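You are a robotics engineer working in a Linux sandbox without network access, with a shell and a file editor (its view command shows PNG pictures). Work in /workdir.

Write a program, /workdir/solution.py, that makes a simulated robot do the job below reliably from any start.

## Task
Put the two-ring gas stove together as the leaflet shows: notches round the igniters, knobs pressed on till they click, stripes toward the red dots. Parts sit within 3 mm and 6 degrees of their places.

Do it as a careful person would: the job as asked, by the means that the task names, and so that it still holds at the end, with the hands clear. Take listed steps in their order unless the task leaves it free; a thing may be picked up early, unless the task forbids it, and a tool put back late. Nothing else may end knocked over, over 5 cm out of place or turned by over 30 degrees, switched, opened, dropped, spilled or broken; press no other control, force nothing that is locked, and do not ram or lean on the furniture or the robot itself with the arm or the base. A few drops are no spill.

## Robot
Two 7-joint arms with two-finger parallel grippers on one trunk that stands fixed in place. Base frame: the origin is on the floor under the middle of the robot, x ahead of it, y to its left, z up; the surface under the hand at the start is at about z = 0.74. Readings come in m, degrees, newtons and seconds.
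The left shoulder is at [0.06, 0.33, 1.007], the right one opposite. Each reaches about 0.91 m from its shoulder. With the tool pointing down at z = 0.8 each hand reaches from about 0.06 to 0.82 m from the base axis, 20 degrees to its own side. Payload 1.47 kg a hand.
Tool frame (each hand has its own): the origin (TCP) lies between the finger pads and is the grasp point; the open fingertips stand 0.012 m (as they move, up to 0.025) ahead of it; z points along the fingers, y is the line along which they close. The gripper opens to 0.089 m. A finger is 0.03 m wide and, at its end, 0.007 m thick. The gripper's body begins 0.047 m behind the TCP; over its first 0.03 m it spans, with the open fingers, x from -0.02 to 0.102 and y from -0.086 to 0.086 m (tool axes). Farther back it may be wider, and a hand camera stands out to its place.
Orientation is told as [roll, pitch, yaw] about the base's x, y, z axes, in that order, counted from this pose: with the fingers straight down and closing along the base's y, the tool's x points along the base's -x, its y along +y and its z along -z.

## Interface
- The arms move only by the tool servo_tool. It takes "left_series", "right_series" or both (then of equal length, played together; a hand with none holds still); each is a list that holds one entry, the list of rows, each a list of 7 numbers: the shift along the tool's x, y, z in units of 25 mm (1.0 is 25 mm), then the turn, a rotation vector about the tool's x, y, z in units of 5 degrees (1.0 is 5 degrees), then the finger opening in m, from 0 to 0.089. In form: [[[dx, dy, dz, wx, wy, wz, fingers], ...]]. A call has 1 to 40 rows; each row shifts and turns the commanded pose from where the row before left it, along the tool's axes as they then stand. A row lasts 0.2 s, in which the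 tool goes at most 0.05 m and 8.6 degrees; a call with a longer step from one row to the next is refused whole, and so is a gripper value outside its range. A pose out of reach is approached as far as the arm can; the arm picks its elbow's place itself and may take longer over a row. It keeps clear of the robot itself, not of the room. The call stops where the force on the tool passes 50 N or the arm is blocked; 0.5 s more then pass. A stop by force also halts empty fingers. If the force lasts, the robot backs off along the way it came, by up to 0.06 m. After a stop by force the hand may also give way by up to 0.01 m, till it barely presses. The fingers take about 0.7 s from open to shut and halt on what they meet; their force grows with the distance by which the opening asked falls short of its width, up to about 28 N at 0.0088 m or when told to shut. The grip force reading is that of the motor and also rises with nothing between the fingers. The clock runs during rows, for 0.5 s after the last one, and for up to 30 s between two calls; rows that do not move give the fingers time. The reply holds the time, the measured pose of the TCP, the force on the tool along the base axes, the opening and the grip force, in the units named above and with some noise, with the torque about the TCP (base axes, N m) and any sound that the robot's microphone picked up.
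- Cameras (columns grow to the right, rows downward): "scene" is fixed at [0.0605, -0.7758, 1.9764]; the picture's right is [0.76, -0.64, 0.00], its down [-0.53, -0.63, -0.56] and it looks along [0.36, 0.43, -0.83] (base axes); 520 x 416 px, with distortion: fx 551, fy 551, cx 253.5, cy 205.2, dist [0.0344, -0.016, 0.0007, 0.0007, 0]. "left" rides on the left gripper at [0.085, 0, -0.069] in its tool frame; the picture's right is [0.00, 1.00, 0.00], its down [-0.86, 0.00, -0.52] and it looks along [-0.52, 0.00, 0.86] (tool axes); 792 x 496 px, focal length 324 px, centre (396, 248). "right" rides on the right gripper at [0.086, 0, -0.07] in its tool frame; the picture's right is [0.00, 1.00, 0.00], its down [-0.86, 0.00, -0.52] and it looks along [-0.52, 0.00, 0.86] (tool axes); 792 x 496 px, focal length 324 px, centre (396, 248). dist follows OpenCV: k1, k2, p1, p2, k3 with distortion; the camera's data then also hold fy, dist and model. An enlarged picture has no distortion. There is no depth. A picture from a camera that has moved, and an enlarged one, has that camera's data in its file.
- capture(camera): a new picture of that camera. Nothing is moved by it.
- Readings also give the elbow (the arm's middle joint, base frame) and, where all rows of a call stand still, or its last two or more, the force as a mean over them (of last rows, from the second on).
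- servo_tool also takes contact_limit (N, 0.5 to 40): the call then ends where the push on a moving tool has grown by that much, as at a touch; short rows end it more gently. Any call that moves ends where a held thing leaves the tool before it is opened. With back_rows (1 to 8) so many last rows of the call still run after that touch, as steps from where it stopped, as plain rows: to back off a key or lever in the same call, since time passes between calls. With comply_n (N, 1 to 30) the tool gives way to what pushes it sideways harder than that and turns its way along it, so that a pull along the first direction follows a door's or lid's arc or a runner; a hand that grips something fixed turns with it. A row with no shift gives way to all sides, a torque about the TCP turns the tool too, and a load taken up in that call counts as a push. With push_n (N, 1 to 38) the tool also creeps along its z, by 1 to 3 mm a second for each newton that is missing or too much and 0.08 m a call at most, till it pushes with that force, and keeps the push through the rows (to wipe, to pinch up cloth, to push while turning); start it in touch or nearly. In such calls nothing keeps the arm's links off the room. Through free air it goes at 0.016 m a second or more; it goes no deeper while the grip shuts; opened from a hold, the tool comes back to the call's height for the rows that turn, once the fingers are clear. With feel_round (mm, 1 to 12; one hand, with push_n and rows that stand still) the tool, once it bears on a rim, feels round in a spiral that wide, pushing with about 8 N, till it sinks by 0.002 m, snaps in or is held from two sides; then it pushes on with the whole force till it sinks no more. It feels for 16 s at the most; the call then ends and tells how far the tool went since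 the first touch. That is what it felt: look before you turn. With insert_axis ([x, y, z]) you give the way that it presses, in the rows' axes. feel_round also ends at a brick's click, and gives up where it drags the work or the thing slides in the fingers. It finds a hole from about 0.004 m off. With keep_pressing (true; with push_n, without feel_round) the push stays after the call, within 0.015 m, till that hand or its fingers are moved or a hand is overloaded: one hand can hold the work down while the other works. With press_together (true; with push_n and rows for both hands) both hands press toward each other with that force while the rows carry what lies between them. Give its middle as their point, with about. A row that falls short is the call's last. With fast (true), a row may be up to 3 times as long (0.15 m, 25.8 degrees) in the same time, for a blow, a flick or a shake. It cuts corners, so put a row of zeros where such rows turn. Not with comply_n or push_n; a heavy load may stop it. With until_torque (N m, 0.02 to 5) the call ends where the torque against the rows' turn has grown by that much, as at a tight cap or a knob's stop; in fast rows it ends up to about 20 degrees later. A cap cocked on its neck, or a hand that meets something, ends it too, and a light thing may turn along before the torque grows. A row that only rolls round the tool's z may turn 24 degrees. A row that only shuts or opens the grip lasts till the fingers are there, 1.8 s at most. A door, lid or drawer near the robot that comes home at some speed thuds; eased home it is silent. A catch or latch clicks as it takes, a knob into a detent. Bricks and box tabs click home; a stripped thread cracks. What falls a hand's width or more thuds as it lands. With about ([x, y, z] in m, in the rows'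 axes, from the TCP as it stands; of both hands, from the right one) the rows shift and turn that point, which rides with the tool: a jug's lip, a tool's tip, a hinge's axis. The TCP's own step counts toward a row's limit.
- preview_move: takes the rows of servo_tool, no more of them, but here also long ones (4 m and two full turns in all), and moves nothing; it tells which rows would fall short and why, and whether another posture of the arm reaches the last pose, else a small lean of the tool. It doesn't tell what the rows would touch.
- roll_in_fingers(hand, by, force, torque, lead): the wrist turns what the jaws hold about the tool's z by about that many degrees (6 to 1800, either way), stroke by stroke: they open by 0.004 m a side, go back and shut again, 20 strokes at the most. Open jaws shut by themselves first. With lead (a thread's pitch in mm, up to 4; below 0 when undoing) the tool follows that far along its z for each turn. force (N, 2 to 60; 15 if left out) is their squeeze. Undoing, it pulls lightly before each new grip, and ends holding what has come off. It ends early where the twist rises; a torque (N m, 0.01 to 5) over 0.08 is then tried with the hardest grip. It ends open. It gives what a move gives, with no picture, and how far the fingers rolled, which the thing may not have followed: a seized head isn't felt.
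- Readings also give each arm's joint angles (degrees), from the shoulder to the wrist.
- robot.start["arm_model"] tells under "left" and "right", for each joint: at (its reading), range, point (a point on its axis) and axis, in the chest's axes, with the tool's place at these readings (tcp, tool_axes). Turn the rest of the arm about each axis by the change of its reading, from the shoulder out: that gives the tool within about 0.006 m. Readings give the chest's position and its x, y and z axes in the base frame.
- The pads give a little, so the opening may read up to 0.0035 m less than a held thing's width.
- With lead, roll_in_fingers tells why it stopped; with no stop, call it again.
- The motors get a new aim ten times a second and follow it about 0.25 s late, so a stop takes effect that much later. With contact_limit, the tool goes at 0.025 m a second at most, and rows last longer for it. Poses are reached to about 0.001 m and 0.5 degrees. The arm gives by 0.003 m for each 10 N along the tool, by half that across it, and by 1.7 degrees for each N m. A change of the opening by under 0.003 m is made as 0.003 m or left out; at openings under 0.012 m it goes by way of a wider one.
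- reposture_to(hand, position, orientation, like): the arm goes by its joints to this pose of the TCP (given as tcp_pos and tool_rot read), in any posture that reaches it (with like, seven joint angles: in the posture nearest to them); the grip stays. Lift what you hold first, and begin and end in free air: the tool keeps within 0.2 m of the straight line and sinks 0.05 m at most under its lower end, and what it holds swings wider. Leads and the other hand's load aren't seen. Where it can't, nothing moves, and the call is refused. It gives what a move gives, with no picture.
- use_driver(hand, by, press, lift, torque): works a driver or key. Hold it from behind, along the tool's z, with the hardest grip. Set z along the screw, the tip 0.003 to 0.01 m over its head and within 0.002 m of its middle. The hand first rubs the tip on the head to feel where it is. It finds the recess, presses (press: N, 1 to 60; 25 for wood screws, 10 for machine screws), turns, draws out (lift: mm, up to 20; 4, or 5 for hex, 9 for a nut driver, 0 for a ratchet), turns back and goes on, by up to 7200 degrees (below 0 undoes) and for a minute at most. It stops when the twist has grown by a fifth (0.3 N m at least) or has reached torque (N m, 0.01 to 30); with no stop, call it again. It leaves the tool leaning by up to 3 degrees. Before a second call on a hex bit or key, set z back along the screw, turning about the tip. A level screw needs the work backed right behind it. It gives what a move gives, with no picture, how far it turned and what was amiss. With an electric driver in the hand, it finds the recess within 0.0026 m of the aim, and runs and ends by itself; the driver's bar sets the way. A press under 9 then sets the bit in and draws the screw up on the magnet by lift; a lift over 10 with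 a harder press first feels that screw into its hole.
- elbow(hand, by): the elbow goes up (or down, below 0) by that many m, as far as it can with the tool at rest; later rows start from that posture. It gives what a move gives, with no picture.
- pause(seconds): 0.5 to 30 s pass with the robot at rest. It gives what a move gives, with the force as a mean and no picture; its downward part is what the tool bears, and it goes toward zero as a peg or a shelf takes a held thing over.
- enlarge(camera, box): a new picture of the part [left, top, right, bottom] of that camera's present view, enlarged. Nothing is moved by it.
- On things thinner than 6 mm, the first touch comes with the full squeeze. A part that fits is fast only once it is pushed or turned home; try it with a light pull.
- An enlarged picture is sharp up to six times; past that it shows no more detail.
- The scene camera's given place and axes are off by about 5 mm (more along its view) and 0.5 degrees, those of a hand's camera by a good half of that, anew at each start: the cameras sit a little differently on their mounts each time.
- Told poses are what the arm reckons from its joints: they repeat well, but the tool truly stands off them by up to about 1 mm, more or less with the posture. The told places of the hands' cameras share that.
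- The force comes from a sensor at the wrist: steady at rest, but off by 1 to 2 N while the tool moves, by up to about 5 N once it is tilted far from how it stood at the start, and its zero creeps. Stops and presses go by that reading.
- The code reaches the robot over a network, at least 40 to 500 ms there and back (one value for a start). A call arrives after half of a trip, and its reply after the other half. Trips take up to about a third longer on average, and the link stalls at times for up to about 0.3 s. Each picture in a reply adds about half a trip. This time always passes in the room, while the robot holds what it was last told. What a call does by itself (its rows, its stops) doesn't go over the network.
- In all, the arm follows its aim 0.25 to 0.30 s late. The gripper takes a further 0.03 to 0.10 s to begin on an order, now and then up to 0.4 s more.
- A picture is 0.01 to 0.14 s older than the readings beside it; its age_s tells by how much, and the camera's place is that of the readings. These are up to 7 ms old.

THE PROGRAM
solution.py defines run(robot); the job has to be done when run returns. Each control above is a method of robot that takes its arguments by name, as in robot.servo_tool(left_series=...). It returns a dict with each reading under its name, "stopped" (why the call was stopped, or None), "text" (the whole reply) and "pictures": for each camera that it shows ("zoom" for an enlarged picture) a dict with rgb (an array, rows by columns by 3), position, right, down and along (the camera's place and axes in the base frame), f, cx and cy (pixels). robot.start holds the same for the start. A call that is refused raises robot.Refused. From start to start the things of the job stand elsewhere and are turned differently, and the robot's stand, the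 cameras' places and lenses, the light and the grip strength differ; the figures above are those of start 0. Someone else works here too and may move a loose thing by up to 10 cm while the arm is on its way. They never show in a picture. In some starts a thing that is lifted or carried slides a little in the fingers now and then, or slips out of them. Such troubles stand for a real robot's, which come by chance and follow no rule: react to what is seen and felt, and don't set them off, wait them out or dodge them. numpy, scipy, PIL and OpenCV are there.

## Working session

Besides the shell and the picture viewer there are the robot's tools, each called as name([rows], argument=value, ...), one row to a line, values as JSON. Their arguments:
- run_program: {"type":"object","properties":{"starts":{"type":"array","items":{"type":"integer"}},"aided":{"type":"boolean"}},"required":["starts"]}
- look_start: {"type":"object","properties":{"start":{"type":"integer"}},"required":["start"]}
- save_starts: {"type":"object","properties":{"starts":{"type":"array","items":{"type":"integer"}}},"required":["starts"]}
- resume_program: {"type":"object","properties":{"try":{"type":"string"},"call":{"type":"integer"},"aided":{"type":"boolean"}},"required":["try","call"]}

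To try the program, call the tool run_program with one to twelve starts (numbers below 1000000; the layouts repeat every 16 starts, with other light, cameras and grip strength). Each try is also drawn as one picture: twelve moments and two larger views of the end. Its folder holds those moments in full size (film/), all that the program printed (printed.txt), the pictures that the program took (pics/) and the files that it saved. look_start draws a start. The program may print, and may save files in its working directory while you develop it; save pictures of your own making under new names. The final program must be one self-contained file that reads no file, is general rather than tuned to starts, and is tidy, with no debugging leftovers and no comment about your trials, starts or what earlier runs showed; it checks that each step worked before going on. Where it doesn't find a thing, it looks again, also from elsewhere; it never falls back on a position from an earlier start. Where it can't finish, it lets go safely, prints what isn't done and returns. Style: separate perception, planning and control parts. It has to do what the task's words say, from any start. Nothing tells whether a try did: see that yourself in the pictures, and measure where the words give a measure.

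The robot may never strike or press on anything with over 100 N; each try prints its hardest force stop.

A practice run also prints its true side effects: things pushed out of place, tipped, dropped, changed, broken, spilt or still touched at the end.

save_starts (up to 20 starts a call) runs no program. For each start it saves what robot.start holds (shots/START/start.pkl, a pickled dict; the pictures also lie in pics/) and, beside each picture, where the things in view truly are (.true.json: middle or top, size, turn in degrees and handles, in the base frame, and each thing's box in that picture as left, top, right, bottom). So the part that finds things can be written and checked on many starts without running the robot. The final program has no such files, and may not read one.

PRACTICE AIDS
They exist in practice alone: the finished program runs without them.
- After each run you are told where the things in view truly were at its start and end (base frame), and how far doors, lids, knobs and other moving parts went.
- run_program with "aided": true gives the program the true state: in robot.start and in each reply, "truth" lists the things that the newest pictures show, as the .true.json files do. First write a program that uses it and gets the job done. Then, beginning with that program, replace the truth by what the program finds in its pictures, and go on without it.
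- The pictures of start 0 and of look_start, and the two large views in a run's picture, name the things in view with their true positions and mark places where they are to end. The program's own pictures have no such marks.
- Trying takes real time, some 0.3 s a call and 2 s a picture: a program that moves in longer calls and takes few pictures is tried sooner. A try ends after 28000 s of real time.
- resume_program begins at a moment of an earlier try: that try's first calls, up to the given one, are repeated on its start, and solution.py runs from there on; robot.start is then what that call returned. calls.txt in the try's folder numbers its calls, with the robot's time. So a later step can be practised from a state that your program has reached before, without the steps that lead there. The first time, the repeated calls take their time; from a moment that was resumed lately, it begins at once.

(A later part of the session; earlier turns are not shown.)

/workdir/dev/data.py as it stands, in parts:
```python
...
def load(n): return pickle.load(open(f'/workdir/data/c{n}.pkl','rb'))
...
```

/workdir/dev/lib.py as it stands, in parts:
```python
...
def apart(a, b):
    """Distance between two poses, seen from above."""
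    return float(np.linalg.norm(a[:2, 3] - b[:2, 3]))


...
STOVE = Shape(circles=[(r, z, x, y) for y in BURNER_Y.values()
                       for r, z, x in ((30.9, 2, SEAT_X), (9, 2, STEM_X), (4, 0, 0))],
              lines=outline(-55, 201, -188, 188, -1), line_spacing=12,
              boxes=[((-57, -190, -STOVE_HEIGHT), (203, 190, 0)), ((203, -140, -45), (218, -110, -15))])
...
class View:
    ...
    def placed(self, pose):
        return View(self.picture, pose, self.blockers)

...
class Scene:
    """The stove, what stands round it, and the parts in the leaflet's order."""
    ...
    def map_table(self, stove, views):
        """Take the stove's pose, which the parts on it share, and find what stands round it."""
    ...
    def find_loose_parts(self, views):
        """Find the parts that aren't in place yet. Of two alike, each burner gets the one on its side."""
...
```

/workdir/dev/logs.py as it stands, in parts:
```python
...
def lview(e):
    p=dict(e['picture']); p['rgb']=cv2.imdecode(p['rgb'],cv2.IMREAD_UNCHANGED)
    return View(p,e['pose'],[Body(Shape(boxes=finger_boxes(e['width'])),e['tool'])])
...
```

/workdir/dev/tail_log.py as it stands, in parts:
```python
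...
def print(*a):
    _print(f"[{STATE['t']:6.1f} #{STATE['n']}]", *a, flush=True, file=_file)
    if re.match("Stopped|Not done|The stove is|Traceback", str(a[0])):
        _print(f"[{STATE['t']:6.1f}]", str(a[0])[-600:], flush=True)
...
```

```bash
cd /workdir && cat src/e_control.py
```

```text
# ======================================================================================
# Control
# ======================================================================================

class Arm:
    """One arm with its gripper and camera. Its load is the part that it holds, as a body in the tool's frame."""

    ROW_SHIFT, ROW_TURN, ROW_TIME, ROWS_A_CALL = 0.025, 5.0, 0.2, 40
    TOUCH = 4.5

    def __init__(self, robot, side):
        self.robot, self.side = robot, side
        self.build = ArmBuild(robot.start, side)
        self.opening, self.load, self.held_width, self.heard_click = OPEN, None, 0.0, False
        self._read(robot.start)
        picture = robot.start["pictures"][side]
        axes = Rotation.from_matrix(np.column_stack([picture[name] for name in ("right", "down", "along")]))
        self.lens = View(picture, inverse(self.pose) @ frame(picture["position"], axes.as_matrix()))

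    def _read(self, reply):
        side = self.side
        self.pose = frame(reply[f"{side}_tcp_pos"]) @ turn("xyz", reply[f"{side}_tool_rot"]) @ FINGERS_DOWN
        self.width, self.joints = reply[f"{side}_grip_width"], reply[f"{side}_joint angles"]
        self.stopped, self.at_rest = reply["stopped"], False
        self.heard_click |= any(sound in reply["text"] for sound in ("snap", "click"))

    def _call(self, control, **arguments):
        try:
            return getattr(self.robot, control)(**arguments)
        except self.robot.Refused as refusal:
            raise Setback(f"the robot refused: {refusal}") from refusal

    @property
    def mount(self):
        return self.lens.pose

    @property
    def holds(self):
        return self.load is not None and self.width > self.held_width / 2

    @property
    def held(self):
        """The load, in the base frame."""
        return Body(self.load.shape, self.pose @ self.load.pose)

    @property
    def bodies(self):
        """The hand and what it holds."""
        return [hand_at(self.pose, self.width)] + ([self.held] if self.holds else [])

    # ---- pictures

    def _come_to_rest(self):
        """The arm creeps on for a moment after a move, and a picture comes without readings of its own."""
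        if not self.at_rest:
            self._read(self._call("pause", seconds=0.5))
            self.at_rest = True
            self._check_load()

    def _view(self, picture):
        return View(picture, self.pose @ self.mount, [Body(Shape(boxes=finger_boxes(self.width)), self.pose)])

    def capture(self):
        self._come_to_rest()
        return self._view(self._call("capture", camera=self.side)["pictures"][self.side])

    def enlarge(self, body, margin=0.009):
        """A picture that the body fills, with a margin round it."""
        self._come_to_rest()
        pixels, depth = self.lens.project(carried(inverse(self.pose) @ body.pose, body.shape.points))
        size, low, high = self.lens.size, pixels.min(0), pixels.max(0)
        half = size / 2 * np.clip(((high - low + 2 * margin * self.lens.f / depth.min()) / size).max(), 1 / 6, 1)
        middle = np.clip((low + high) / 2, half, size - half)
        box = [int(round(value)) for value in (*(middle - half), *(middle + half))]
        return self._view(self._call("enlarge", camera=self.side, box=box)["pictures"]["zoom"])

    # ---- moves

    def _rows(self, goals, speed):
        """Rows for the straight ways from the measured pose through the goals."""
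        rows, here = [], self.pose
        for goal in goals:
            for pose in between(here, goal, speed * self.ROW_TIME, 5.0):
                shift, rotation = (inverse(here) @ pose)[:3, 3], rotation_between(here, pose)
                rows.append([*(shift / self.ROW_SHIFT).tolist(), *(rotation / self.ROW_TURN).tolist(), self.opening])
                here = pose
        return rows

    def _still(self, count):
        return [[0, 0, 0, 0, 0, 0, self.opening]] * count

    def _play(self, rows, **options):
        for first in range(0, len(rows), self.ROWS_A_CALL):
            series = {f"{self.side}_series": [rows[first:first + self.ROWS_A_CALL]]}
            self._read(self._call("servo_tool", **series, **options))
            if self.stopped:
                break
        self._check_load()

    def _check_load(self):
        if self.load is not None and not self.holds:
            raise Setback("it slipped out of the fingers")

    def _check_arrival(self, goal):
        if self.stopped or math.dist(self.pose[:3, 3], goal[:3, 3]) > 6 * MM:
            raise Setback(f"the {self.side} hand didn't get where it was sent ({self.stopped or 'out of reach'})")

    def move(self, *goals, speed=0.1):
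        """Go a short way through free air, in straight lines."""
        self._play(self._rows(goals, speed) + self._still(1))
        self._check_arrival(goals[-1])

    def reposture(self, pose, like=None):
        """Go through free air by the joints, into the posture like the one given, or else the plain one."""
        orientation = Rotation.from_matrix((pose @ FINGERS_DOWN)[:3, :3]).as_euler("xyz", degrees=True)
        self._read(self._call("reposture_to", hand=self.side, position=pose[:3, 3].tolist(),
                              orientation=orientation.tolist(), like=like or self.build.joints_for(pose).tolist()))
        self._check_load()
        self._check_arrival(pose)

    def feel_to(self, *goals, speed=0.025, force=TOUCH):
        """Go through the goals till something pushes back with that force. Returns whether something did."""
        self._play(self._rows(goals, speed), contact_limit=force)
        return bool(self.stopped)

    def trim(self, goal):
        """Take out the sideways miss that friction in the joints has left."""
        for _ in range(3):
            if apart(self.pose, goal) < 0.35 * MM or self.feel_to(goal):
                break

    def push_down(self, by, force=TOUCH, speed=0.008):
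        return self.feel_to(raised(self.pose, -by), speed=speed, force=force)

    def height_over(self, place):
        return self.held.pose[2, 3] - place[2, 3]

    def lower(self, place, height, sink):
        """Bring the load over its place at that height of the tool, and lower it till it bears; over the
        last stretch, by which it sinks into the place, slowly."""
        tool = place @ inverse(self.load.pose)
        self.move(raised(self.pose, height - self.pose[2, 3]), raised(tool, height - tool[2, 3]), speed=0.08)
        if not self.feel_to(raised(tool, sink + 2 * MM)):
            self.trim(raised(tool, sink + 2 * MM))
            self.push_down(self.height_over(place) + 4 * MM)

    def press_home(self):
        """Press the load down till it clicks, or else till it withstands a light pull."""
        for force in (24, 34):
            self.push_down(0.02, force, speed=0.005)
            if self.heard_click or self.feel_to(raised(self.pose, 5 * MM), speed=0.003):
                return
        raise Setback("it doesn't click home")

    def feel_round(self):
        """Press the load lightly down and search in a small spiral till it sinks.
        A search that runs its full time leaves the arm aiming off its pose, so the aim is set anew."""
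        self._play(self._still(5), push_n=8, feel_round=3, insert_axis=(-self.pose[2, :3]).tolist())
        if not self.stopped:
            self.reposture(self.pose, list(self.joints))

    def set_opening(self, opening):
        self.opening, self.load = float(min(opening, OPEN)), None
        self._play(self._still(2))

    def grasp(self, body, grip):
        """Feel in from the stand-off pose of a grip, and close the fingers on the body."""
        tool = body.pose @ grip.tool
        if not self.feel_to(backed_off(tool, 0.045), backed_off(tool, 0.012)):
            self.feel_to(tool, speed=0.015)
        if math.dist(self.pose[:3, 3], tool[:3, 3]) > 2.5 * MM:
            raise Setback("the fingers met something on the way in")
        too_deep = (inverse(tool) @ self.pose)[2, 3]
        self.set_opening(0)
        if abs(self.width - grip.width) > 1.5 * MM + 0.04 * grip.width:
            raise Setback(f"the fingers closed to {self.width / MM:.1f} mm instead of {grip.width / MM:.1f}")
        self.load = Body(body.shape, inverse(grip.tool @ frame((0, 0, too_deep))))
        self.held_width, self.heard_click = self.width, False

    def let_go(self):
        """Open the fingers a little and draw them back."""
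        self.set_opening(max(self.opening, self.width + RELEASE))
        self.move(backed_off(self.pose, 0.015), backed_off(self.pose), speed=0.08)
```

```bash
cd /workdir && cat src/f_job.py; cat dev/tail_log.py; cat dev/build.sh
```

```text
# ======================================================================================
# The job
# ======================================================================================

class Job:
    TRIES, SEARCHES = 12, 3
    GOOD_MATCH = 0.75

    def __init__(self, robot):
        self.arms = [Arm(robot, side) for side in ("left", "right")]
        self.scene, self.surveys, self.in_hand = Scene(), 0, None

    # ---- getting about

    def other(self, arm):
        return self.arms[arm is self.arms[0]]

    def arms_by_nearness(self, pose):
        return sorted(self.arms, key=lambda arm: math.dist(arm.build.shoulder[:2], pose[:2, 3]))

    def obstacles(self, arm, *without):
        """What is in an arm's way while the other one waits at home."""
        return self.scene.bodies(*without) + [hand_at(home_pose(self.other(arm).build), OPEN)]

    def surroundings(self, arm):
        """What is in an arm's way now."""
        return self.scene.bodies() + self.other(arm).bodies

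    def go(self, arm, goal):
        for pose in route(arm.build, arm.joints, arm.pose, goal, arm.width, self.surroundings(arm), arm.load):
            arm.reposture(pose)

    def park(self, *arms):
        for arm in arms or self.arms:
            if not is_near(arm.pose, home_pose(arm.build), 0.01, 5):
                self.go(arm, home_pose(arm.build))

    def travel(self, arm, goal):
        """Bring one hand to a pose in free air, while the other waits at home."""
        self.park(self.other(arm))
        self.go(arm, goal)

    # ---- looking

    def view_from(self, arm, pose, body=None):
        """A view from a tool pose, past open fingers; enlarged, if a body is given."""
        self.travel(arm, pose)
        if arm.opening < OPEN:
            arm.set_opening(OPEN)
        return arm.enlarge(body) if body else arm.capture()

    def view_table(self):
        """Views of the whole table, by arm; each time from other places."""
        self.surveys += 1
        return {arm: [self.view_from(arm, pose) for pose in survey_poses(arm.build, arm.mount, self.surveys - 1)]
                for arm in self.arms}

    def views_round(self, pose, body=None):
        """Views of the ground round a pose, or of a body there, from several sides; none if it is out of reach."""
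        ground = np.r_[pose[:2, 3], self.scene.ground(pose[:3, 3] + circle(0.015, 8)).max()]
        point = carried(pose, body.shape.middle) if body else ground
        for arm in self.arms_by_nearness(pose):
            tools = poses_round(arm.build, arm.lens, point, self.obstacles(arm))
            if tools:
                return [self.view_from(arm, tool, body) for tool in tools]
        return []

    def look_down_on(self, pose, variant=0):
        for arm in self.arms_by_nearness(pose):
            tool = look_pose(arm.build, arm.mount, pose[:3, 3], arm.width, self.obstacles(arm), variant)
            if tool is not None:
                self.travel(arm, tool)
                return arm
        raise Setback("no hand can get over it")

    def look_round(self):
        """Find the stove, calibrate both hand cameras on its red dots, and find everything else."""
        views = self.view_table()
        stove = find_stove(sum(views.values(), []))
        if stove is None:
            raise Setback("the stove isn't to be seen")
        self.scene.map_table(stove, sum(views.values(), []))
        stoves, true_views = [], []
        for arm in reversed(self.arms):
            poses = calibration_poses(arm.build, arm.lens, stove, self.obstacles(arm))
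            mount, pose, miss = calibrated([self.view_from(arm, pose) for pose in poses] + views[arm], arm.mount, stove)
            if miss > 1.5 * MM:
                raise Setback(f"the {arm.side} camera's views of the red dots don't agree")
            true_views += [view.placed(view.pose @ inverse(arm.mount) @ mount) for view in views[arm]]
            arm.lens = arm.lens.placed(mount)
            stoves.append(pose)
        if not is_near(*stoves, 6 * MM, 2):
            raise Setback("the two cameras see the stove in different places")
        self.scene.map_table(halfway(*stoves), true_views)
        self.scene.find_loose_parts(true_views)

    def survey(self):
        """Look the whole table over anew. Returns the views."""
        views = sum(self.view_table().values(), [])
        known, seen = self.scene.stove, find_stove(views)
        shifted = seen is not None and np.abs(carried(seen, DOTS) - carried(known, DOTS))[:, :2].max() > 3 * MM
        self.scene.map_table(level((*seen[:2, 3], known[2, 3]), yaw_of(seen)) if shifted else known, views)
        self.scene.find_loose_parts(views)
        return views

    # ---- finding a part

    def remeasure(self, part, views, doubt):
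        """Update a part's pose from close views, if the newest of them shows it well."""
        others = self.scene.near(part.body, part)
        pose = measured(part.kind, part.pose, views, doubt, others)[0]
        if (measured(part.kind, pose, views[-1:], Doubt(MM, MM, 1, 1), others)[1] < self.GOOD_MATCH
                or collides(part.kind, pose, self.scene.bodies(part))):
            return False
        part.pose = self.scene.settled(part.kind, pose)
        return True

    def glance_at(self, part):
        """Measure a part that lies about flat from above. Returns the views; none if it isn't there."""
        before, arm = part.pose, self.look_down_on(part.pose, part.tries - 1)
        self.scene.refresh(arm.capture())
        if apart(before, part.pose) > 0.03:
            arm = self.look_down_on(part.pose)
        views = [arm.enlarge(part.body)]
        return views if self.remeasure(part, views, Doubt(3 * MM, 3 * MM, 10, 180)) and tilt_of(part.pose) < 15 else []

    def guesses(self, part):
        """Poses in which a part may lie: first round where it last was, then anywhere on the table."""
        views = [] if part.pose is None or part.tries % 5 == 0 else self.views_round(part.pose)
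        if views:
            self.scene.refresh(views[-1])
            yield from (sighting.pose for sighting in self.scene.look_for(part, views, part.pose, 0.18)[:3])
        views = self.survey()
        if part.located:
            part.located = False
            yield part.pose
        yield from (sighting.pose for sighting in self.scene.look_for(part, views)[:4])

    def search(self, part):
        """Find a part that has been moved, or has fallen any way up. Returns close views of it."""
        part.located = False
        for guess in self.guesses(part):
            views = self.views_round(guess, Body(part.kind.shape, guess))
            for sighting in self.scene.look_for(part, views, guess, 0.09) if views else ():
                if sighting.quality > self.GOOD_MATCH and apart(sighting.pose, guess) < 0.03:
                    part.pose, part.located = self.scene.settled(part.kind, sighting.pose), True
                    return views
        part.vain_searches += 1
        raise Setback("it isn't to be seen")

    # ---- picking

    def choose_grip(self, part, shunned):
        """An arm, a grip, and the step for which it is meant: bringing the part to its place or, failing that,
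        to a handier spot or to the other hand."""
        kind, scene = part.kind, self.scene
        if tilt_of(part.pose) < TIPPED:
            plans = [(self.install, grips_for, lambda arm: alike(kind, scene.place(part))),
                     (self.set_aside, grips_for, lambda arm: free_places(arm.build, scene, part))]
        else:
            plans = [(self.turn_over, turning_grips, lambda arm: [])]
        plans.append((self.set_aside, freeing_grips, lambda arm: free_places(arm.build, scene, part, part.pose)))
        for step, grips, places in plans:
            for arm in self.arms_by_nearness(halfway(part.pose, scene.place(part))):
                cost, grip = plan_grip(arm.build, part, grips(kind), places(arm), self.obstacles(arm, part), shunned)
                if cost < math.inf:
                    return arm, grip, step
        raise Setback("no hand can get a grip on it")

    def approach(self, part, views):
        """Bring a hand over the part and measure that again from there. Returns what choose_grip does."""
        shunned = list(part.grips_tried)
        for _ in range(3):
            arm, grip, step = self.choose_grip(part, shunned)
            planned = part.pose @ grip.tool
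            part.grips_tried = shunned + [planned]
            self.travel(arm, backed_off(planned))
            arm.set_opening(grip.opening)
            views = views + [arm.enlarge(part.body)]
            if not self.remeasure(part, views, Doubt(2 * MM, 3 * MM, 8, 180)):
                raise Setback("it has been moved")
            tool, widths = part.pose @ grip.tool, (grip.width, grip.opening)
            if is_near(tool, planned, 0.01, 8) and crowding(arm.build, tool, widths, self.obstacles(arm, part)) < math.inf:
                return arm, grip, step
        raise Setback("the views of it don't agree")

    def pick(self, arm, part, grip):
        arm.grasp(part.body, grip)
        self.in_hand, part.located = part, False
        arm.move(raised(arm.pose, 0.01), raised(arm.pose, STAND_OFF), speed=0.07)

    def measure_load(self, arm, part):
        """See how the part sits in the fingers."""
        view = arm.enlarge(arm.held)
        for doubt in (Doubt(1.5 * MM, 2 * MM, 3, 3), Doubt(4 * MM, 5 * MM, 12, 10), Doubt(7 * MM, 8 * MM, 25, 180)):
            pose, match = measured(part.kind, arm.held.pose, [view], doubt)
            if match > self.GOOD_MATCH:
                arm.load = Body(part.kind.shape, inverse(arm.pose) @ pose)
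                return
        raise Setback("it doesn't show in the fingers as it should")

    def turn_over(self, giver, part):
        """Pass the held part to the other hand, which takes it from its top and sets it down upright."""
        taker = self.other(giver)
        tool = plan_offering(giver.build, taker.build, part.kind, giver.load, giver.width, self.scene.bodies())[1]
        if tool is None:
            raise Setback("it can't be held out to the other hand")
        self.travel(giver, tool)
        self.measure_load(giver, part)
        hands = [hand_at(giver.pose, giver.width), hand_at(giver.pose, giver.width + RELEASE)]
        grip = plan_taking(taker.build, part.kind, giver.held.pose, self.scene.bodies() + hands)[1]
        if grip is None:
            raise Setback("the other hand can't get a grip on it")
        self.go(taker, backed_off(giver.held.pose @ grip.tool))
        taker.set_opening(grip.opening)
        self.measure_load(giver, part)
        taker.grasp(giver.held, grip)
        giver.let_go()
        self.set_aside(taker, part)

    # ---- placing

    def hover(self, arm, part):
        """Hold the part beside its place, and see how it sits in the fingers.
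        Returns the place, turned as suits the arm, and a height of the tool at which the way there is clear."""
        places, obstacles = alike(part.kind, self.scene.place(part)), self.obstacles(arm)
        for attempt in range(4):
            cost, place = plan_placing(arm.build, arm.load, arm.width, places, obstacles)
            if cost == math.inf:
                break
            pose = hover_pose(arm.build, place @ inverse(arm.load.pose), arm.width, arm.load, obstacles)
            if attempt and is_near(pose, arm.pose, 0.03, 20):
                return place, max(pose[2, 3], arm.pose[2, 3])
            self.travel(arm, pose)
            self.measure_load(arm, part)
        raise Setback("it can't be put down as it sits in the fingers")

    def seat(self, arm, part):
        """Bring the held part down into its place. Returns that place as the arm's camera saw it."""
        allowed = 6 * MM if part.kind is KNOB else 1.8 * MM
        for _ in range(3):
            place, height = self.hover(arm, part)
            place = self.scene.sighted_place(part, place, arm.enlarge, arm.held)
            arm.lower(place, height, part.kind.sink)
            if allowed < arm.height_over(place):
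                self.measure_load(arm, part)
            if allowed < arm.height_over(place) < part.kind.sink + 2 * MM:
                arm.feel_round()
            if arm.height_over(place) <= allowed:
                return place
            print(f"The {part} stopped {arm.height_over(place) / MM:.1f} mm above its place.")
            arm.move(raised(arm.pose, height - arm.pose[2, 3]), speed=0.05)
        raise Setback("it won't go down into its place")

    def release(self, arm):
        part, self.in_hand = self.in_hand, None
        part.pose, part.located = arm.held.pose, arm.holds
        arm.let_go()

    def install(self, arm, part):
        """Put the held part in its place, and see that it sits there."""
        place = self.seat(arm, part)
        if part.kind is KNOB:
            arm.press_home()
        self.release(arm)
        if not self.scene.confirms(arm.enlarge(part.body), part, place, 2.5 * MM):
            raise Setback("it doesn't sit right")
        part.done = True
        print(f"The {part} is in place.")

    def set_aside(self, arm, part):
        """Put the held part down where there is room: upright, or else as it lay. Failing that, put it back."""
        plans = (plan_placing(arm.build, arm.load, arm.width, free_places(arm.build, self.scene, part, lie),
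                              self.obstacles(arm)) for lie in (np.eye(4), part.pose))
        place = next((place for _, place in plans if place is not None), part.pose)
        self.travel(arm, raised(place @ inverse(arm.load.pose), STAND_OFF))
        arm.lower(place, arm.pose[2, 3], 0.01)
        self.release(arm)

    def free_hands(self):
        """Get the empty hands away from things, and put down what is still held."""
        for arm in sorted(self.arms, key=lambda arm: arm.holds):
            if arm.holds:
                try:
                    arm.move(raised(arm.pose, max(0, self.scene.stove[2, 3] + 0.1 - arm.pose[2, 3])), speed=0.05)
                    self.set_aside(arm, self.in_hand)
                except Setback as setback:
                    print(f"The part couldn't be set aside: {setback}.")
            if arm.holds:
                arm.push_down(arm.pose[2, 3] - self.scene.table_map.height, speed=0.015)
            if arm.load:
                self.release(arm)
            elif room(arm.pose, arm.width, self.surroundings(arm)) < TRAVEL_ROOM:
                arm.let_go()

    # ---- the steps

    def fit(self, part, after_trouble):
        """Take a part up, and bring it to its place or a step nearer to that."""
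        self.free_hands()
        views = self.glance_at(part) if part.located and not after_trouble else []
        arm, grip, step = self.approach(part, views or self.search(part))
        self.pick(arm, part, grip)
        step(arm, part)

    def inspect(self):
        """Check that the parts on top, which rest on the others, are still where they were put."""
        for part in sorted(self.scene.parts, key=lambda part: part.burner):
            if part.kind in (LIDS[part.burner], SUPPORT, KNOB):
                views = (self.look_down_on(part.pose, variant).enlarge(part.body) for variant in range(2))
                part.done = any(self.scene.confirms(view, part, part.pose, 2.5 * MM) for view in views)

    def get_ready(self):
        for arm in reversed(self.arms):
            arm.reposture(home_pose(arm.build))
        for _ in range(4):
            try:
                return self.look_round()
            except Setback as setback:
                print(f"Trouble in looking round: {setback}.")
        raise Setback("the stove couldn't be located")

    def assemble(self):
        self.get_ready()
        after_trouble = False
        while self.scene.to_do():
            part = self.scene.to_do()[0]
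            if part.tries == self.TRIES or part.vain_searches == self.SEARCHES:
                raise Setback(f"the {part} couldn't be put in place")
            part.tries += 1
            try:
                self.fit(part, after_trouble)
                if not self.scene.to_do():
                    self.inspect()
                after_trouble = False
            except Setback as setback:
                print(f"Trouble with the {part}: {setback}.")
                after_trouble = True


def run(robot):
    job = Job(robot)
    for step in (job.assemble, job.free_hands, job.park):
        try:
            step()
        except Setback as setback:
            print(f"Stopped: {setback}.")
    left = ", ".join(map(str, job.scene.to_do()))
    print(f"Not done: {left}." if left else "The stove is together.")


# ---------------- dev logging (not part of the final program)
import pickle, re, time, traceback
np.set_printoptions(precision=2, suppress=True, linewidth=200)
LOG = {"views": [], "events": []}
STATE = {"t": 0.0, "truth": [], "ctx": [], "n": 0}
_print = print
_file = open("log.txt", "w")
def print(*a):
    _print(f"[{STATE['t']:6.1f} #{STATE['n']}]", *a, flush=True, file=_file)
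    if re.match("Stopped|Not done|The stove is|Traceback", str(a[0])):
        _print(f"[{STATE['t']:6.1f}]", str(a[0])[-600:], flush=True)
_call0 = Arm._call
def _call(self, control, **arguments):
    STATE["n"] += 1
    r = _call0(self, control, **arguments)
    STATE["t"] = r.get("time", STATE["t"])
    if r.get("truth"):
        STATE["truth"] = r["truth"]
    text = r["text"]
    if arguments.get("feel_round"):
        print("   FEEL", " / ".join(l for l in text.splitlines() if "first touch" in l or "felt" in l or "stopped" in l)[:400], "| tool x", self.pose[:2, 0])
    notes = [l for l in text.splitlines() if re.search("leant|hardest|heard|stopped|short|slid|left the", l)]
    if notes or r["stopped"]:
        print("   ~", self.side, control, {k: v for k, v in arguments.items() if not k.endswith("series")} if control == "servo_tool" else "",
              "|", str(r["stopped"]).split(";")[0].replace("the force on the tool changed by as much as was asked", "touch").replace("stopped in ", ""), "|", " / ".join(n[:160] for n in notes if not n.startswith("stopped")), "F", r.get(f"{self.side}_ft_force"))
    return r
Arm._call = _call
_view0 = Arm._view
def _view(self, picture):
    v = _view0(self, picture)
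    p = dict(picture); p["rgb"] = cv2.imencode(".png", picture["rgb"])[1]
    LOG["views"].append(dict(n=STATE["n"], ctx=list(STATE["ctx"]), side=self.side, picture=p, tool=self.pose.copy(), pose=v.pose.copy(), mount=self.mount.copy(), width=self.width,
                             load=None if self.load is None else self.load.pose.copy(), truth=STATE["truth"]))
    return v
Arm._view = _view
_Y0 = {SUPPORT: 45, KNOB: 90, HEADS["large"]: -90, HEADS["small"]: -90}
def _truth_err(kind, pose):
    name = {"pan support": "round pan support", "knob": "stove knob"}.get(kind.name, kind.name)
    ts = [t for t in STATE["truth"] if t["name"] == name]
    if not ts or pose is None:
        return ""
    c = carried(pose, [0, 0, {DISH: 6.35, SUPPORT: 23, KNOB: 13}.get(kind, 8.5 if "head" in name else 5.5 if "ring" in name else 4.5) * MM])
    t = min(ts, key=lambda t: math.dist(t["centre"], c))
    return "err" + str(np.r_[(c - t["centre"]) * 1e3, tilt_of(pose) - t.get("tilt", 0), wrapped(yaw_of(pose) - t["yaw"] - _Y0[kind], kind.period) if kind.period else 0])
def _ps(pose):
    return "None" if pose is None else f"({pose[0,3]:.4f} {pose[1,3]:.4f} {pose[2,3]:.4f} yaw {yaw_of(pose):.1f} tilt {tilt_of(pose):.1f})"
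_measured0 = measured
def measured(kind, pose, views, doubt, others=()):
    p, q = _measured0(kind, pose, views, doubt, others)
    if STATE["ctx"] and STATE["ctx"][-1] in ("remeasure", "measure_load", "confirms"):
        d = inverse(pose) @ p
        print(f"     {STATE['ctx'][-1]}: q {q:.2f} {_ps(p)} moved {d[:3,3]*1e3} {rotation_between(pose, p)} {_truth_err(kind, p)}")
    LOG["events"].append(dict(n=STATE["n"], ctx=list(STATE["ctx"]), kind=kind.name, start=pose, pose=p, q=q)) if STATE["ctx"] and STATE["ctx"][-1] in ("remeasure", "measure_load", "confirms") else None
    return p, q
_fitted0 = fitted
def fitted(body, views, doubt, others=(), which=None, **kw):
    p, q = _fitted0(body, views, doubt, others, which, **kw)
    if STATE["ctx"] and STATE["ctx"][-1] == "sighted_place":
        print(f"     guide: match {q:.2f} {_ps(p)} moved {(p - body.pose)[:3,3]*1e3}")
        LOG["events"].append(dict(n=STATE["n"], ctx=list(STATE["ctx"]), kind="guide", start=body.pose, pose=p, q=q))
    return p, q
def _wrap(cls, name, after=None, static=False):
    f0 = getattr(cls, name)
    def f(*a, **k):
        STATE["ctx"].append(name)
        try:
            r = f0(*a, **k)
        finally:
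            STATE["ctx"].pop()
        if after:
            after(r, *a)
        return r
    f.__name__ = name
    setattr(cls, name, staticmethod(f) if static else f)
def _after_find(r, scene, views):
    print("stove", _ps(scene.stove), "table front", round(scene.table_map.front, 3), scene.table_map.sides, "walls", [round(w.pose[1, 3], 3) for w in scene.walls])
    print("furnishings", [_ps(b.pose) for b in scene.furnishings])
    for p in scene.parts:
        if not p.done:
            print("   ", p, _ps(p.pose))
_wrap(Scene, "sighted_place")
_wrap(Scene, "find_loose_parts", _after_find)
_refresh0 = Scene.refresh
def _refresh(self, view):
    before = {p: p.pose for p in self.parts}
    STATE["ctx"].append("refresh"); _refresh0(self, view); STATE["ctx"].pop()
    for p in self.parts:
        if p.pose is not before[p]:
            print("   refresh: gone", p, _ps(before[p]), "->", _ps(p.pose))
Scene.refresh = _refresh
_wrap(Scene, "look_for", lambda r, sc, part, views, *a: print("   look_for", len(views), "views", a[1:], [f"w{s.weight:.2f} q{s.quality:.2f} {_ps(s.pose)} {_truth_err(s.kind, s.pose)}" for s in r[:2]]))
_wrap(Job, "choose_grip", lambda r, job, part, sh: print(f"   grip: {r[0].side} step {r[2].__name__} cost {r[1].cost:.1f} tilt {tilt_of(part.pose @ r[1].tool @ FINGERS_DOWN):.0f} spin {r[0].build.spin(part.pose @ r[1].tool):.0f} open {r[1].opening:.3f}"))
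_wrap(Arm, "lower", lambda r, arm, place, *a: print(f"   lower: left over {arm.height_over(place)*1e3:.1f} mm"))
_wrap(Scene, "confirms", lambda r, *a: r or print("   NOT confirmed"))
_wrap(Arm, "grasp", lambda r, arm, *a: print(f"   grasp: {arm.side} width {arm.width:.4f}"))
for _n in ("remeasure", "measure_load", "glance_at", "search", "approach", "pick", "hover", "seat", "set_aside", "install", "turn_over", "survey", "look_round", "free_hands", "inspect"):
    _wrap(Job, _n)
_try0 = Job.fit
def _try(self, part, *a):
    print(f"== {part} (try {part.tries})")
    STATE["ctx"] = [str(part)]
    sc = self.scene
    LOG.setdefault("scenes", []).append(dict(n=STATE["n"], stove=sc.stove, height=sc.table_map.height, front=sc.table_map.front, sides=sc.table_map.sides, walls=[w.pose for w in sc.walls],
        furnishings=[(b.shape is BOARD, b.pose) for b in sc.furnishings], parts=[(p.pose, p.done) for p in sc.parts]))
    return _try0(self, part, *a)
Job.fit = _try
_cal0 = calibrated
def calibrated(views, mount, stove):
    r = _cal0(views, mount, stove)
    print("calibrated: miss", round(r[2] * 1e3, 2), "mount shift", (inverse(mount) @ r[0])[:3, 3] * 1e3, rotation_between(mount, r[0]), _ps(r[1]))
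    return r
_run0 = run
def run(robot):
    try:
        _run0(robot)
    except Exception:
        print(traceback.format_exc())
    print("cpu", time.process_time())
    pickle.dump(LOG, open("log.pkl", "wb"))
#!/bin/bash
cd /workdir; cat src/[a-f]_*.py > dev/lib.py; cat dev/lib.py $1 > solution.py; python3 -m py_compile solution.py && echo built
```

```bash
cd /workdir && cat dev/logs.py dev/t_find.py dev/t_tablemap.py dev/t_plan.py; cat dev/show.sh dev/summ.sh
```

```text
import sys,pickle,glob; sys.path.insert(0,'/workdir/dev')
from data import *
def runlog(d):
    return pickle.load(open(glob.glob(f'/workdir/runs/{d}*/log.pkl')[0],'rb'))
def lview(e):
    p=dict(e['picture']); p['rgb']=cv2.imdecode(p['rgb'],cv2.IMREAD_UNCHANGED)
    return View(p,e['pose'],[Body(Shape(boxes=finger_boxes(e['width'])),e['tool'])])
ALLK={k.name:k for k in KINDS.values()}
def sheet(L,ns,path,cols=3,w=520,overlay=True):
    ims=[]
    for e in L['views']:
        if e['n'] in ns:
            v=lview(e); evs=[x for x in L['events'] if x['n']==e['n'] and x['kind']!='guide']
            im=draw(v,[Body(ALLK[x['kind']].shape,x['pose']) for x in evs[-1:]] if overlay else [])
            im=cv2.resize(im,(w,int(w*im.shape[0]/im.shape[1])),interpolation=cv2.INTER_AREA)
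            ims.append(text(im,f"#{e['n']} {' '.join(e['ctx'][-1:])}"))
    h=max(i.shape[0] for i in ims); ims=[np.pad(i,((0,h-i.shape[0]),(0,0),(0,0))) for i in ims]
    while len(ims)%cols: ims.append(np.zeros_like(ims[0]))
    out=np.vstack([np.hstack(ims[i:i+cols]) for i in range(0,len(ims),cols)])
    cv2.imwrite(path,out[...,::-1])
if __name__=='__main__':
    a,b=int(sys.argv[2]),int(sys.argv[3])
    sheet(runlog(sys.argv[1]),range(a,b+1),'/workdir/v.png',overlay=len(sys.argv)<5)
def lscene(L,n):
    s=[x for x in L['scenes'] if x['n']<n][-1]; sc=Scene(); sc.stove=s['stove']
    class TM: pass
    sc.table_map=TM(); sc.table_map.height,sc.table_map.front,sc.table_map.sides=s['height'],s['front'],s['sides']
    sc.table=Body(TABLE,level((s['front'],0,s['height']))); sc.walls=[Body(WALL,p) for p in s['walls']]
    sc.furnishings=[Body(BOARD if b else LEAFLET,p) for b,p in s['furnishings']]
    for p,(pose,done) in zip(sc.parts,s['parts']): p.pose,p.done,p.located=pose,done,pose is not None
    return sc
import sys; sys.path.insert(0,'/workdir/dev')
from data import *
import lib
DEBUG=[]; m0=lib.measured
def m(kind,pose,*a,**k):
    r=m0(kind,pose,*a,**k); DEBUG.append((kind,r[0],r[1],pose)); return r
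lib.measured=m
for n in map(int,sys.argv[1:]):
    d=load(n); sc,vs=scene(n,d); t=time.time(); DEBUG.clear()
    kinds=[p.kind for p in sc.parts]
    for p in sc.parts: p.pose=None
    found=find_parts(sc.parts,vs,sc.spots(sc.fixtures()),sc.fixtures()); t=time.time()-t; found=[found.get(p) for p in sc.parts]
    T=parts_of([t for e in d['survey'] for t in e['truth']])
    line=f'{n} {t:.0f}s '; lo=[]; 
    for k,p in zip(kinds,found):
        if p is None:
            line+=f'\n   MISSING {k.name}'
            for x in DEBUG:
                if x[0] is k: line+=f'\n      {x[3][:3,3]*1e3} {x[1][:3,3]*1e3} {x[2]:.2f}'
            line+=str([(t['centre'],t['tilt']) for t in T if KINDS[t['name']] is k])
            continue
        tr=min([t for t in T if KINDS[t['name']] is k],key=lambda t:np.linalg.norm(p[:3,3]-t['centre']))
        e=errs(k,p,tr); s=[x[2] for x in DEBUG if x[1] is p][0]; lo.append(s)
        if np.abs(e[:3]).max()>3 or abs(e[3])>7 or abs(e[4])>8: line+=f"\n   {k.name} err {e} tilt {tr['tilt']} score {s:.2f}"
    false=[(round(x[2],2),x[0].name) for x in DEBUG if not any(p is not None and apart(x[1],p)<0.015 for p in found)]
    print(line,'\n  ',np.array(lo),'false',sorted(false)[::-1][:3],len(DEBUG),flush=True)
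import sys,glob; sys.path.insert(0,'/workdir/dev')
from logs import *
from multiprocessing import Pool
def one(d):
    cv2.setNumThreads(1)
    L=pickle.load(open(d,'rb'))
    if 'scenes' not in L or 'runs/027' in d or len(L['views'])<25: return ''
    s=L['scenes'][0]; last={e['side']:e['mount'] for e in L['views']}
    vs=[lview(e).placed(e['tool']@last[e['side']]) for e in L['views'][:8]]
    tm=TableMap(vs,s['height']); F=tm.furnishings(Body(STOVE,s['stove']))
    T={tuple(t['centre']):t for e in L['views'] for t in e['truth'] if 'board' in t['name']}
    out=f"{d[14:25]} front {(tm.front-s['stove'][0,3])*1e3:.0f} sides {((tm.sides-s['stove'][1,3])*1e3).round()} walls {len(tm.walls())} "
    for b in F:
        if b.shape is BOARD and T:
            t=min(T.values(),key=lambda t:math.dist(t['centre'][:2],b.pose[:2,3])); out+=f" board {((b.pose[:2,3]-t['centre'][:2])*1e3).round()} {wrapped(yaw_of(b.pose)-t['yaw']-90,180):.1f}"
        elif b.shape is LEAFLET:
            o=[p for k,p in s['furnishings'] if not k]; out+=f" leaflet {((b.pose-o[0])[:2,3]*1e3).round() if o else 'new'} {yaw_of(b.pose)-(yaw_of(o[0]) if o else 0):.1f}"
    return out+f" n={len(F)}"
if __name__=='__main__':
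    with Pool(2) as p:
        for l in p.map(one,sorted(glob.glob('/workdir/runs/0*/log.pkl')),1):
            if l: print(l)
"""offline: plan the whole job on each layout, from the first logged scene"""
import sys,glob; sys.path.insert(0,'/workdir/dev')
from t_regrip import *
RUNS={}
for d in sorted(glob.glob('/workdir/runs/0*/log.pkl')):
    name=d.split('/')[3]
    if name[:3] in ('015','018','019','020','025','026'): RUNS[int(name.split('start')[1])%16]=name
def whole(lay):
    cv2.setNumThreads(1)
    L=runlog(RUNS[lay]); sc=lscene(L,L['scenes'][0]['n']+1); sc.table_map.front=sc.table.pose[0,3]=max(sc.table_map.front,sc.stove[0,3]-0.2)
    job=fake_job(sc,lay); out=f'{lay:2} '; t=time.time()
    for part in sc.parts:
        job.part=part
        for _ in range(3):
            try:
                job.look_down_on(part.pose)
                arm,grip,step=job.choose_grip(part,[])
                job.travel(arm,backed_off(part.pose@grip.tool)); arm.set_opening(grip.opening); job.pick(arm,part,grip)
                if step!=job.install: out+='ASIDE '; step(arm,part); continue
                place,h=job.hover(arm,part); j=arm.joints; arm.lower(place,h,0); r=room(arm.pose,arm.width,job.obstacles(arm)); job.release(arm); part.done=True
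                out+=f"{arm.side[0]}{grip.cost:.1f}/{tilt_of(arm.pose@FINGERS_DOWN):.0f}/{j[5]:.0f}".ljust(11); break
            except Setback as e:
                out+=f'[FAIL {part}: {e}] '; break
    try: job.park()
    except Setback as e: out+=f'[FAIL park {e}]'
    return out+f' legs {job.legs} {time.time()-t:.0f}s'
if __name__=='__main__':
    from multiprocessing import Pool
    with Pool(2) as p:
        for l in p.map(whole,[int(a) for a in sys.argv[1:]] or sorted(RUNS),1): print(l)
#!/bin/bash
# usage: show.sh run_dir [pattern]
sed -e 's/stopped: stopped in row \([0-9]*\) ([a-z]* hand): the force on the tool changed by as much as was asked; the commanded pose now lies on the row.s line, as far along as the tool got/touch r\1/' $(ls $1/log.txt $1/printed.txt 2>/dev/null | head -1) | cut -c1-${W:-170} | grep -E "${2:-.}"
#!/bin/bash
for d in "$@"; do echo "--- $d"; W=200 /workdir/dev/show.sh $d "Trouble|stopped [0-9-]|leant|hardest|gone|Stopped|Not done|together|None\)|None$|step (set|turn)|look_for|heard: [^s]|Traceback|Error|NOT|couldn't|limit': 8|feel_round" | grep -v "\] *~.*| None |  F"; /workdir/dev/show.sh $d "lower" | awk '{printf "%s ", $(NF-1)}'; echo; done
```

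```bash
cd /workdir && cat > dev/t_first.py <<'EOF'
"""offline: current find_loose_parts on the first survey of each log, against the first remeasure of each part"""
import sys,glob; sys.path.insert(0,'/workdir/dev')
from logs import *
import lib
from multiprocessing import Pool
def one(d):
    cv2.setNumThreads(1)
    L=pickle.load(open(d,'rb'))
    if 'scenes' not in L or 'runs/027' in d or 'runs/028' in d or len(L['views'])<25: return ''
    s=L['scenes'][0]; last={e['side']:e['mount'] for e in L['views']}
    vs=[lview(e).placed(e['tool']@last[e['side']]) for e in L['views'][:8]]
    sc=Scene(); sc.stove=s['stove']; sc.map_table(s['stove'],vs)
    ALL=[]; s0=lib.sightings
    def sg(*a,**k):
        r=s0(*a,**k); ALL.extend(r); return r
    lib.sightings=sg; sc.find_loose_parts(vs); lib.sightings=s0
    out=f"{d[14:25]} "
    qs=[]
    for p in sc.parts:
        if p.pose is None: out+=f"\n    MISSING {p}"; continue
        q=[x.quality for x in ALL if x.pose is p.pose][0]; qs.append(q)
        if p.pose[2,3]>s['stove'][2,3]-0.01: out+=f"\n    ON STOVE {p} {p.pose[:3,3]} q {q:.2f}"
    false=[(round(x.quality,2),x.kind.name) for x in ALL if not any(p.pose is not None and apart(x.pose,p.pose)<0.015 for p in sc.parts)]
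    return out+'  '+str(np.array(qs))+' false '+str(sorted(false)[::-1][:2])
if __name__=='__main__':
    with Pool(2) as p:
        for l in p.imap(one,sorted(glob.glob('/workdir/runs/0*/log.pkl')),1):
            if l: print(l,flush=True)
EOF
export OMP_NUM_THREADS=1 OPENBLAS_NUM_THREADS=1; dev/build.sh; time python3 dev/t_first.py
```

```text
built
015_start34   [0.85 0.93 0.93 0.95 0.98 1.02 0.95 0.91 0.96 1.04 1.02 1.01] false []
015_start35   [0.82 0.93 0.92 0.99 0.98 1.05 0.98 0.94 0.98 1.02 0.99 1.04] false []
015_start36   [1.03 0.95 1.04 1.   0.96 0.98 0.98 1.01 1.03 1.03 0.97 1.02] false []
015_start37   [0.89 0.83 0.96 0.83 1.01 0.96 1.   0.82 1.04 1.01 0.93 0.87] false []
015_start38   [0.86 0.92 1.01 0.86 1.01 1.01 0.84 0.93 1.05 1.01 0.96 1.04] false [(np.float64(0.66), 'large burner lid')]
015_start39   [0.91 0.98 1.04 1.01 1.05 1.08 0.98 0.97 0.98 1.01 0.92 1.04] false []
018_start40   [0.88 0.98 0.91 1.04 0.96 1.03 0.96 1.   0.97 0.95 0.9  0.94] false []
018_start41   [0.83 0.96 0.94 0.91 0.96 0.9  0.97 0.85 0.92 0.96 0.99 0.92] false []
018_start42   [0.89 0.92 0.97 0.95 1.   0.93 0.97 0.95 0.93 1.01 0.94 0.97] false []
018_start43   [0.91 0.98 1.04 1.05 1.01 1.   0.99 1.   1.01 1.05 1.06 1.  ] false []
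018_start44   [0.87 1.   1.01 1.02 1.01 1.02 1.02 0.98 1.01 1.02 0.94 1.06] false []
018_start45   [0.74 1.   0.81 0.99 0.93 1.07 0.89 0.97 0.9  1.03 0.9  1.12] false []
018_start46   [0.94 0.97 1.07 0.92 1.04 1.   0.98 0.94 1.05 1.03 0.83 0.89] false []
018_start47   [0.92 0.97 1.02 1.04 1.02 1.11 0.98 0.97 1.03 1.04 0.91 1.03] false []
019_start48   [0.88 0.95 0.97 0.96 0.99 1.01 0.97 0.86 0.99 1.05 1.   1.02] false []
019_start49   [0.75 0.83 0.84 0.73 0.92 1.03 0.8  0.79 0.94 0.95 0.79 0.63] false []
019_start50   [0.83 0.88 0.89 0.89 0.92 0.95 0.88 0.87 0.96 1.03 0.96 0.95] false []
019_start51   [0.91 0.93 1.   1.   0.96 1.08 0.97 0.95 0.98 0.99 1.02 1.06] false []
020_start52   [0.96 0.93 1.   0.94 0.95 1.   0.9  0.93 1.02 1.   0.99 0.96] false []
020_start53   [0.9  0.93 1.06 0.91 1.03 1.02 1.04 0.86 1.03 1.02 0.98 0.98] false []
020_start54   [0.8  0.87 0.86 0.83 0.98 0.95 0.72 0.92 1.02 0.99 0.8  0.95] false []
020_start55   [0.89 0.92 0.99 0.85 1.01 1.   0.96 0.93 0.99 0.98 0.89 0.96] false []
020_start56   [0.95 0.96 1.04 0.96 1.05 1.08 1.   0.96 0.99 1.01 0.99 0.9 ] false []
021_start48   [0.89 0.93 0.98 0.93 1.   1.   0.93 0.86 0.99 1.05 0.99 1.03] false []
025_start57   [0.93 0.94 1.1  0.91 0.95 0.98 1.01 0.82 0.99 0.97 1.11 1.03] false []
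025_start58   [0.97 0.97 0.99 0.98 0.99 0.88 0.98 0.97 0.92 1.01 0.96 0.94] false []
025_start59   [0.9  0.92 1.04 1.   0.99 0.98 1.01 0.97 1.02 1.01 1.03 0.95] false []
025_start60   [0.92 0.95 1.07 0.94 1.03 1.02 0.99 0.91 1.03 1.   0.99 1.01] false []
026_start61   [0.88 0.96 0.99 0.89 1.   1.09 0.9  0.95 0.95 1.01 1.   1.  ] false []
026_start62   [0.93 0.96 1.07 0.91 1.01 1.02 1.   0.97 1.04 1.   1.   0.91] false []
026_start63   [0.87 0.81 1.02 0.87 1.01 0.99 0.93 0.87 1.03 0.98 0.86 0.87] false [(np.float64(0.71), 'large burner lid')]
026_start64   [0.81 0.91 0.87 0.89 0.95 1.04 0.96 0.98 0.95 1.06 0.93 0.97] false []
real	9m38.833s
user	18m42.885s
sys	0m6.301s
```

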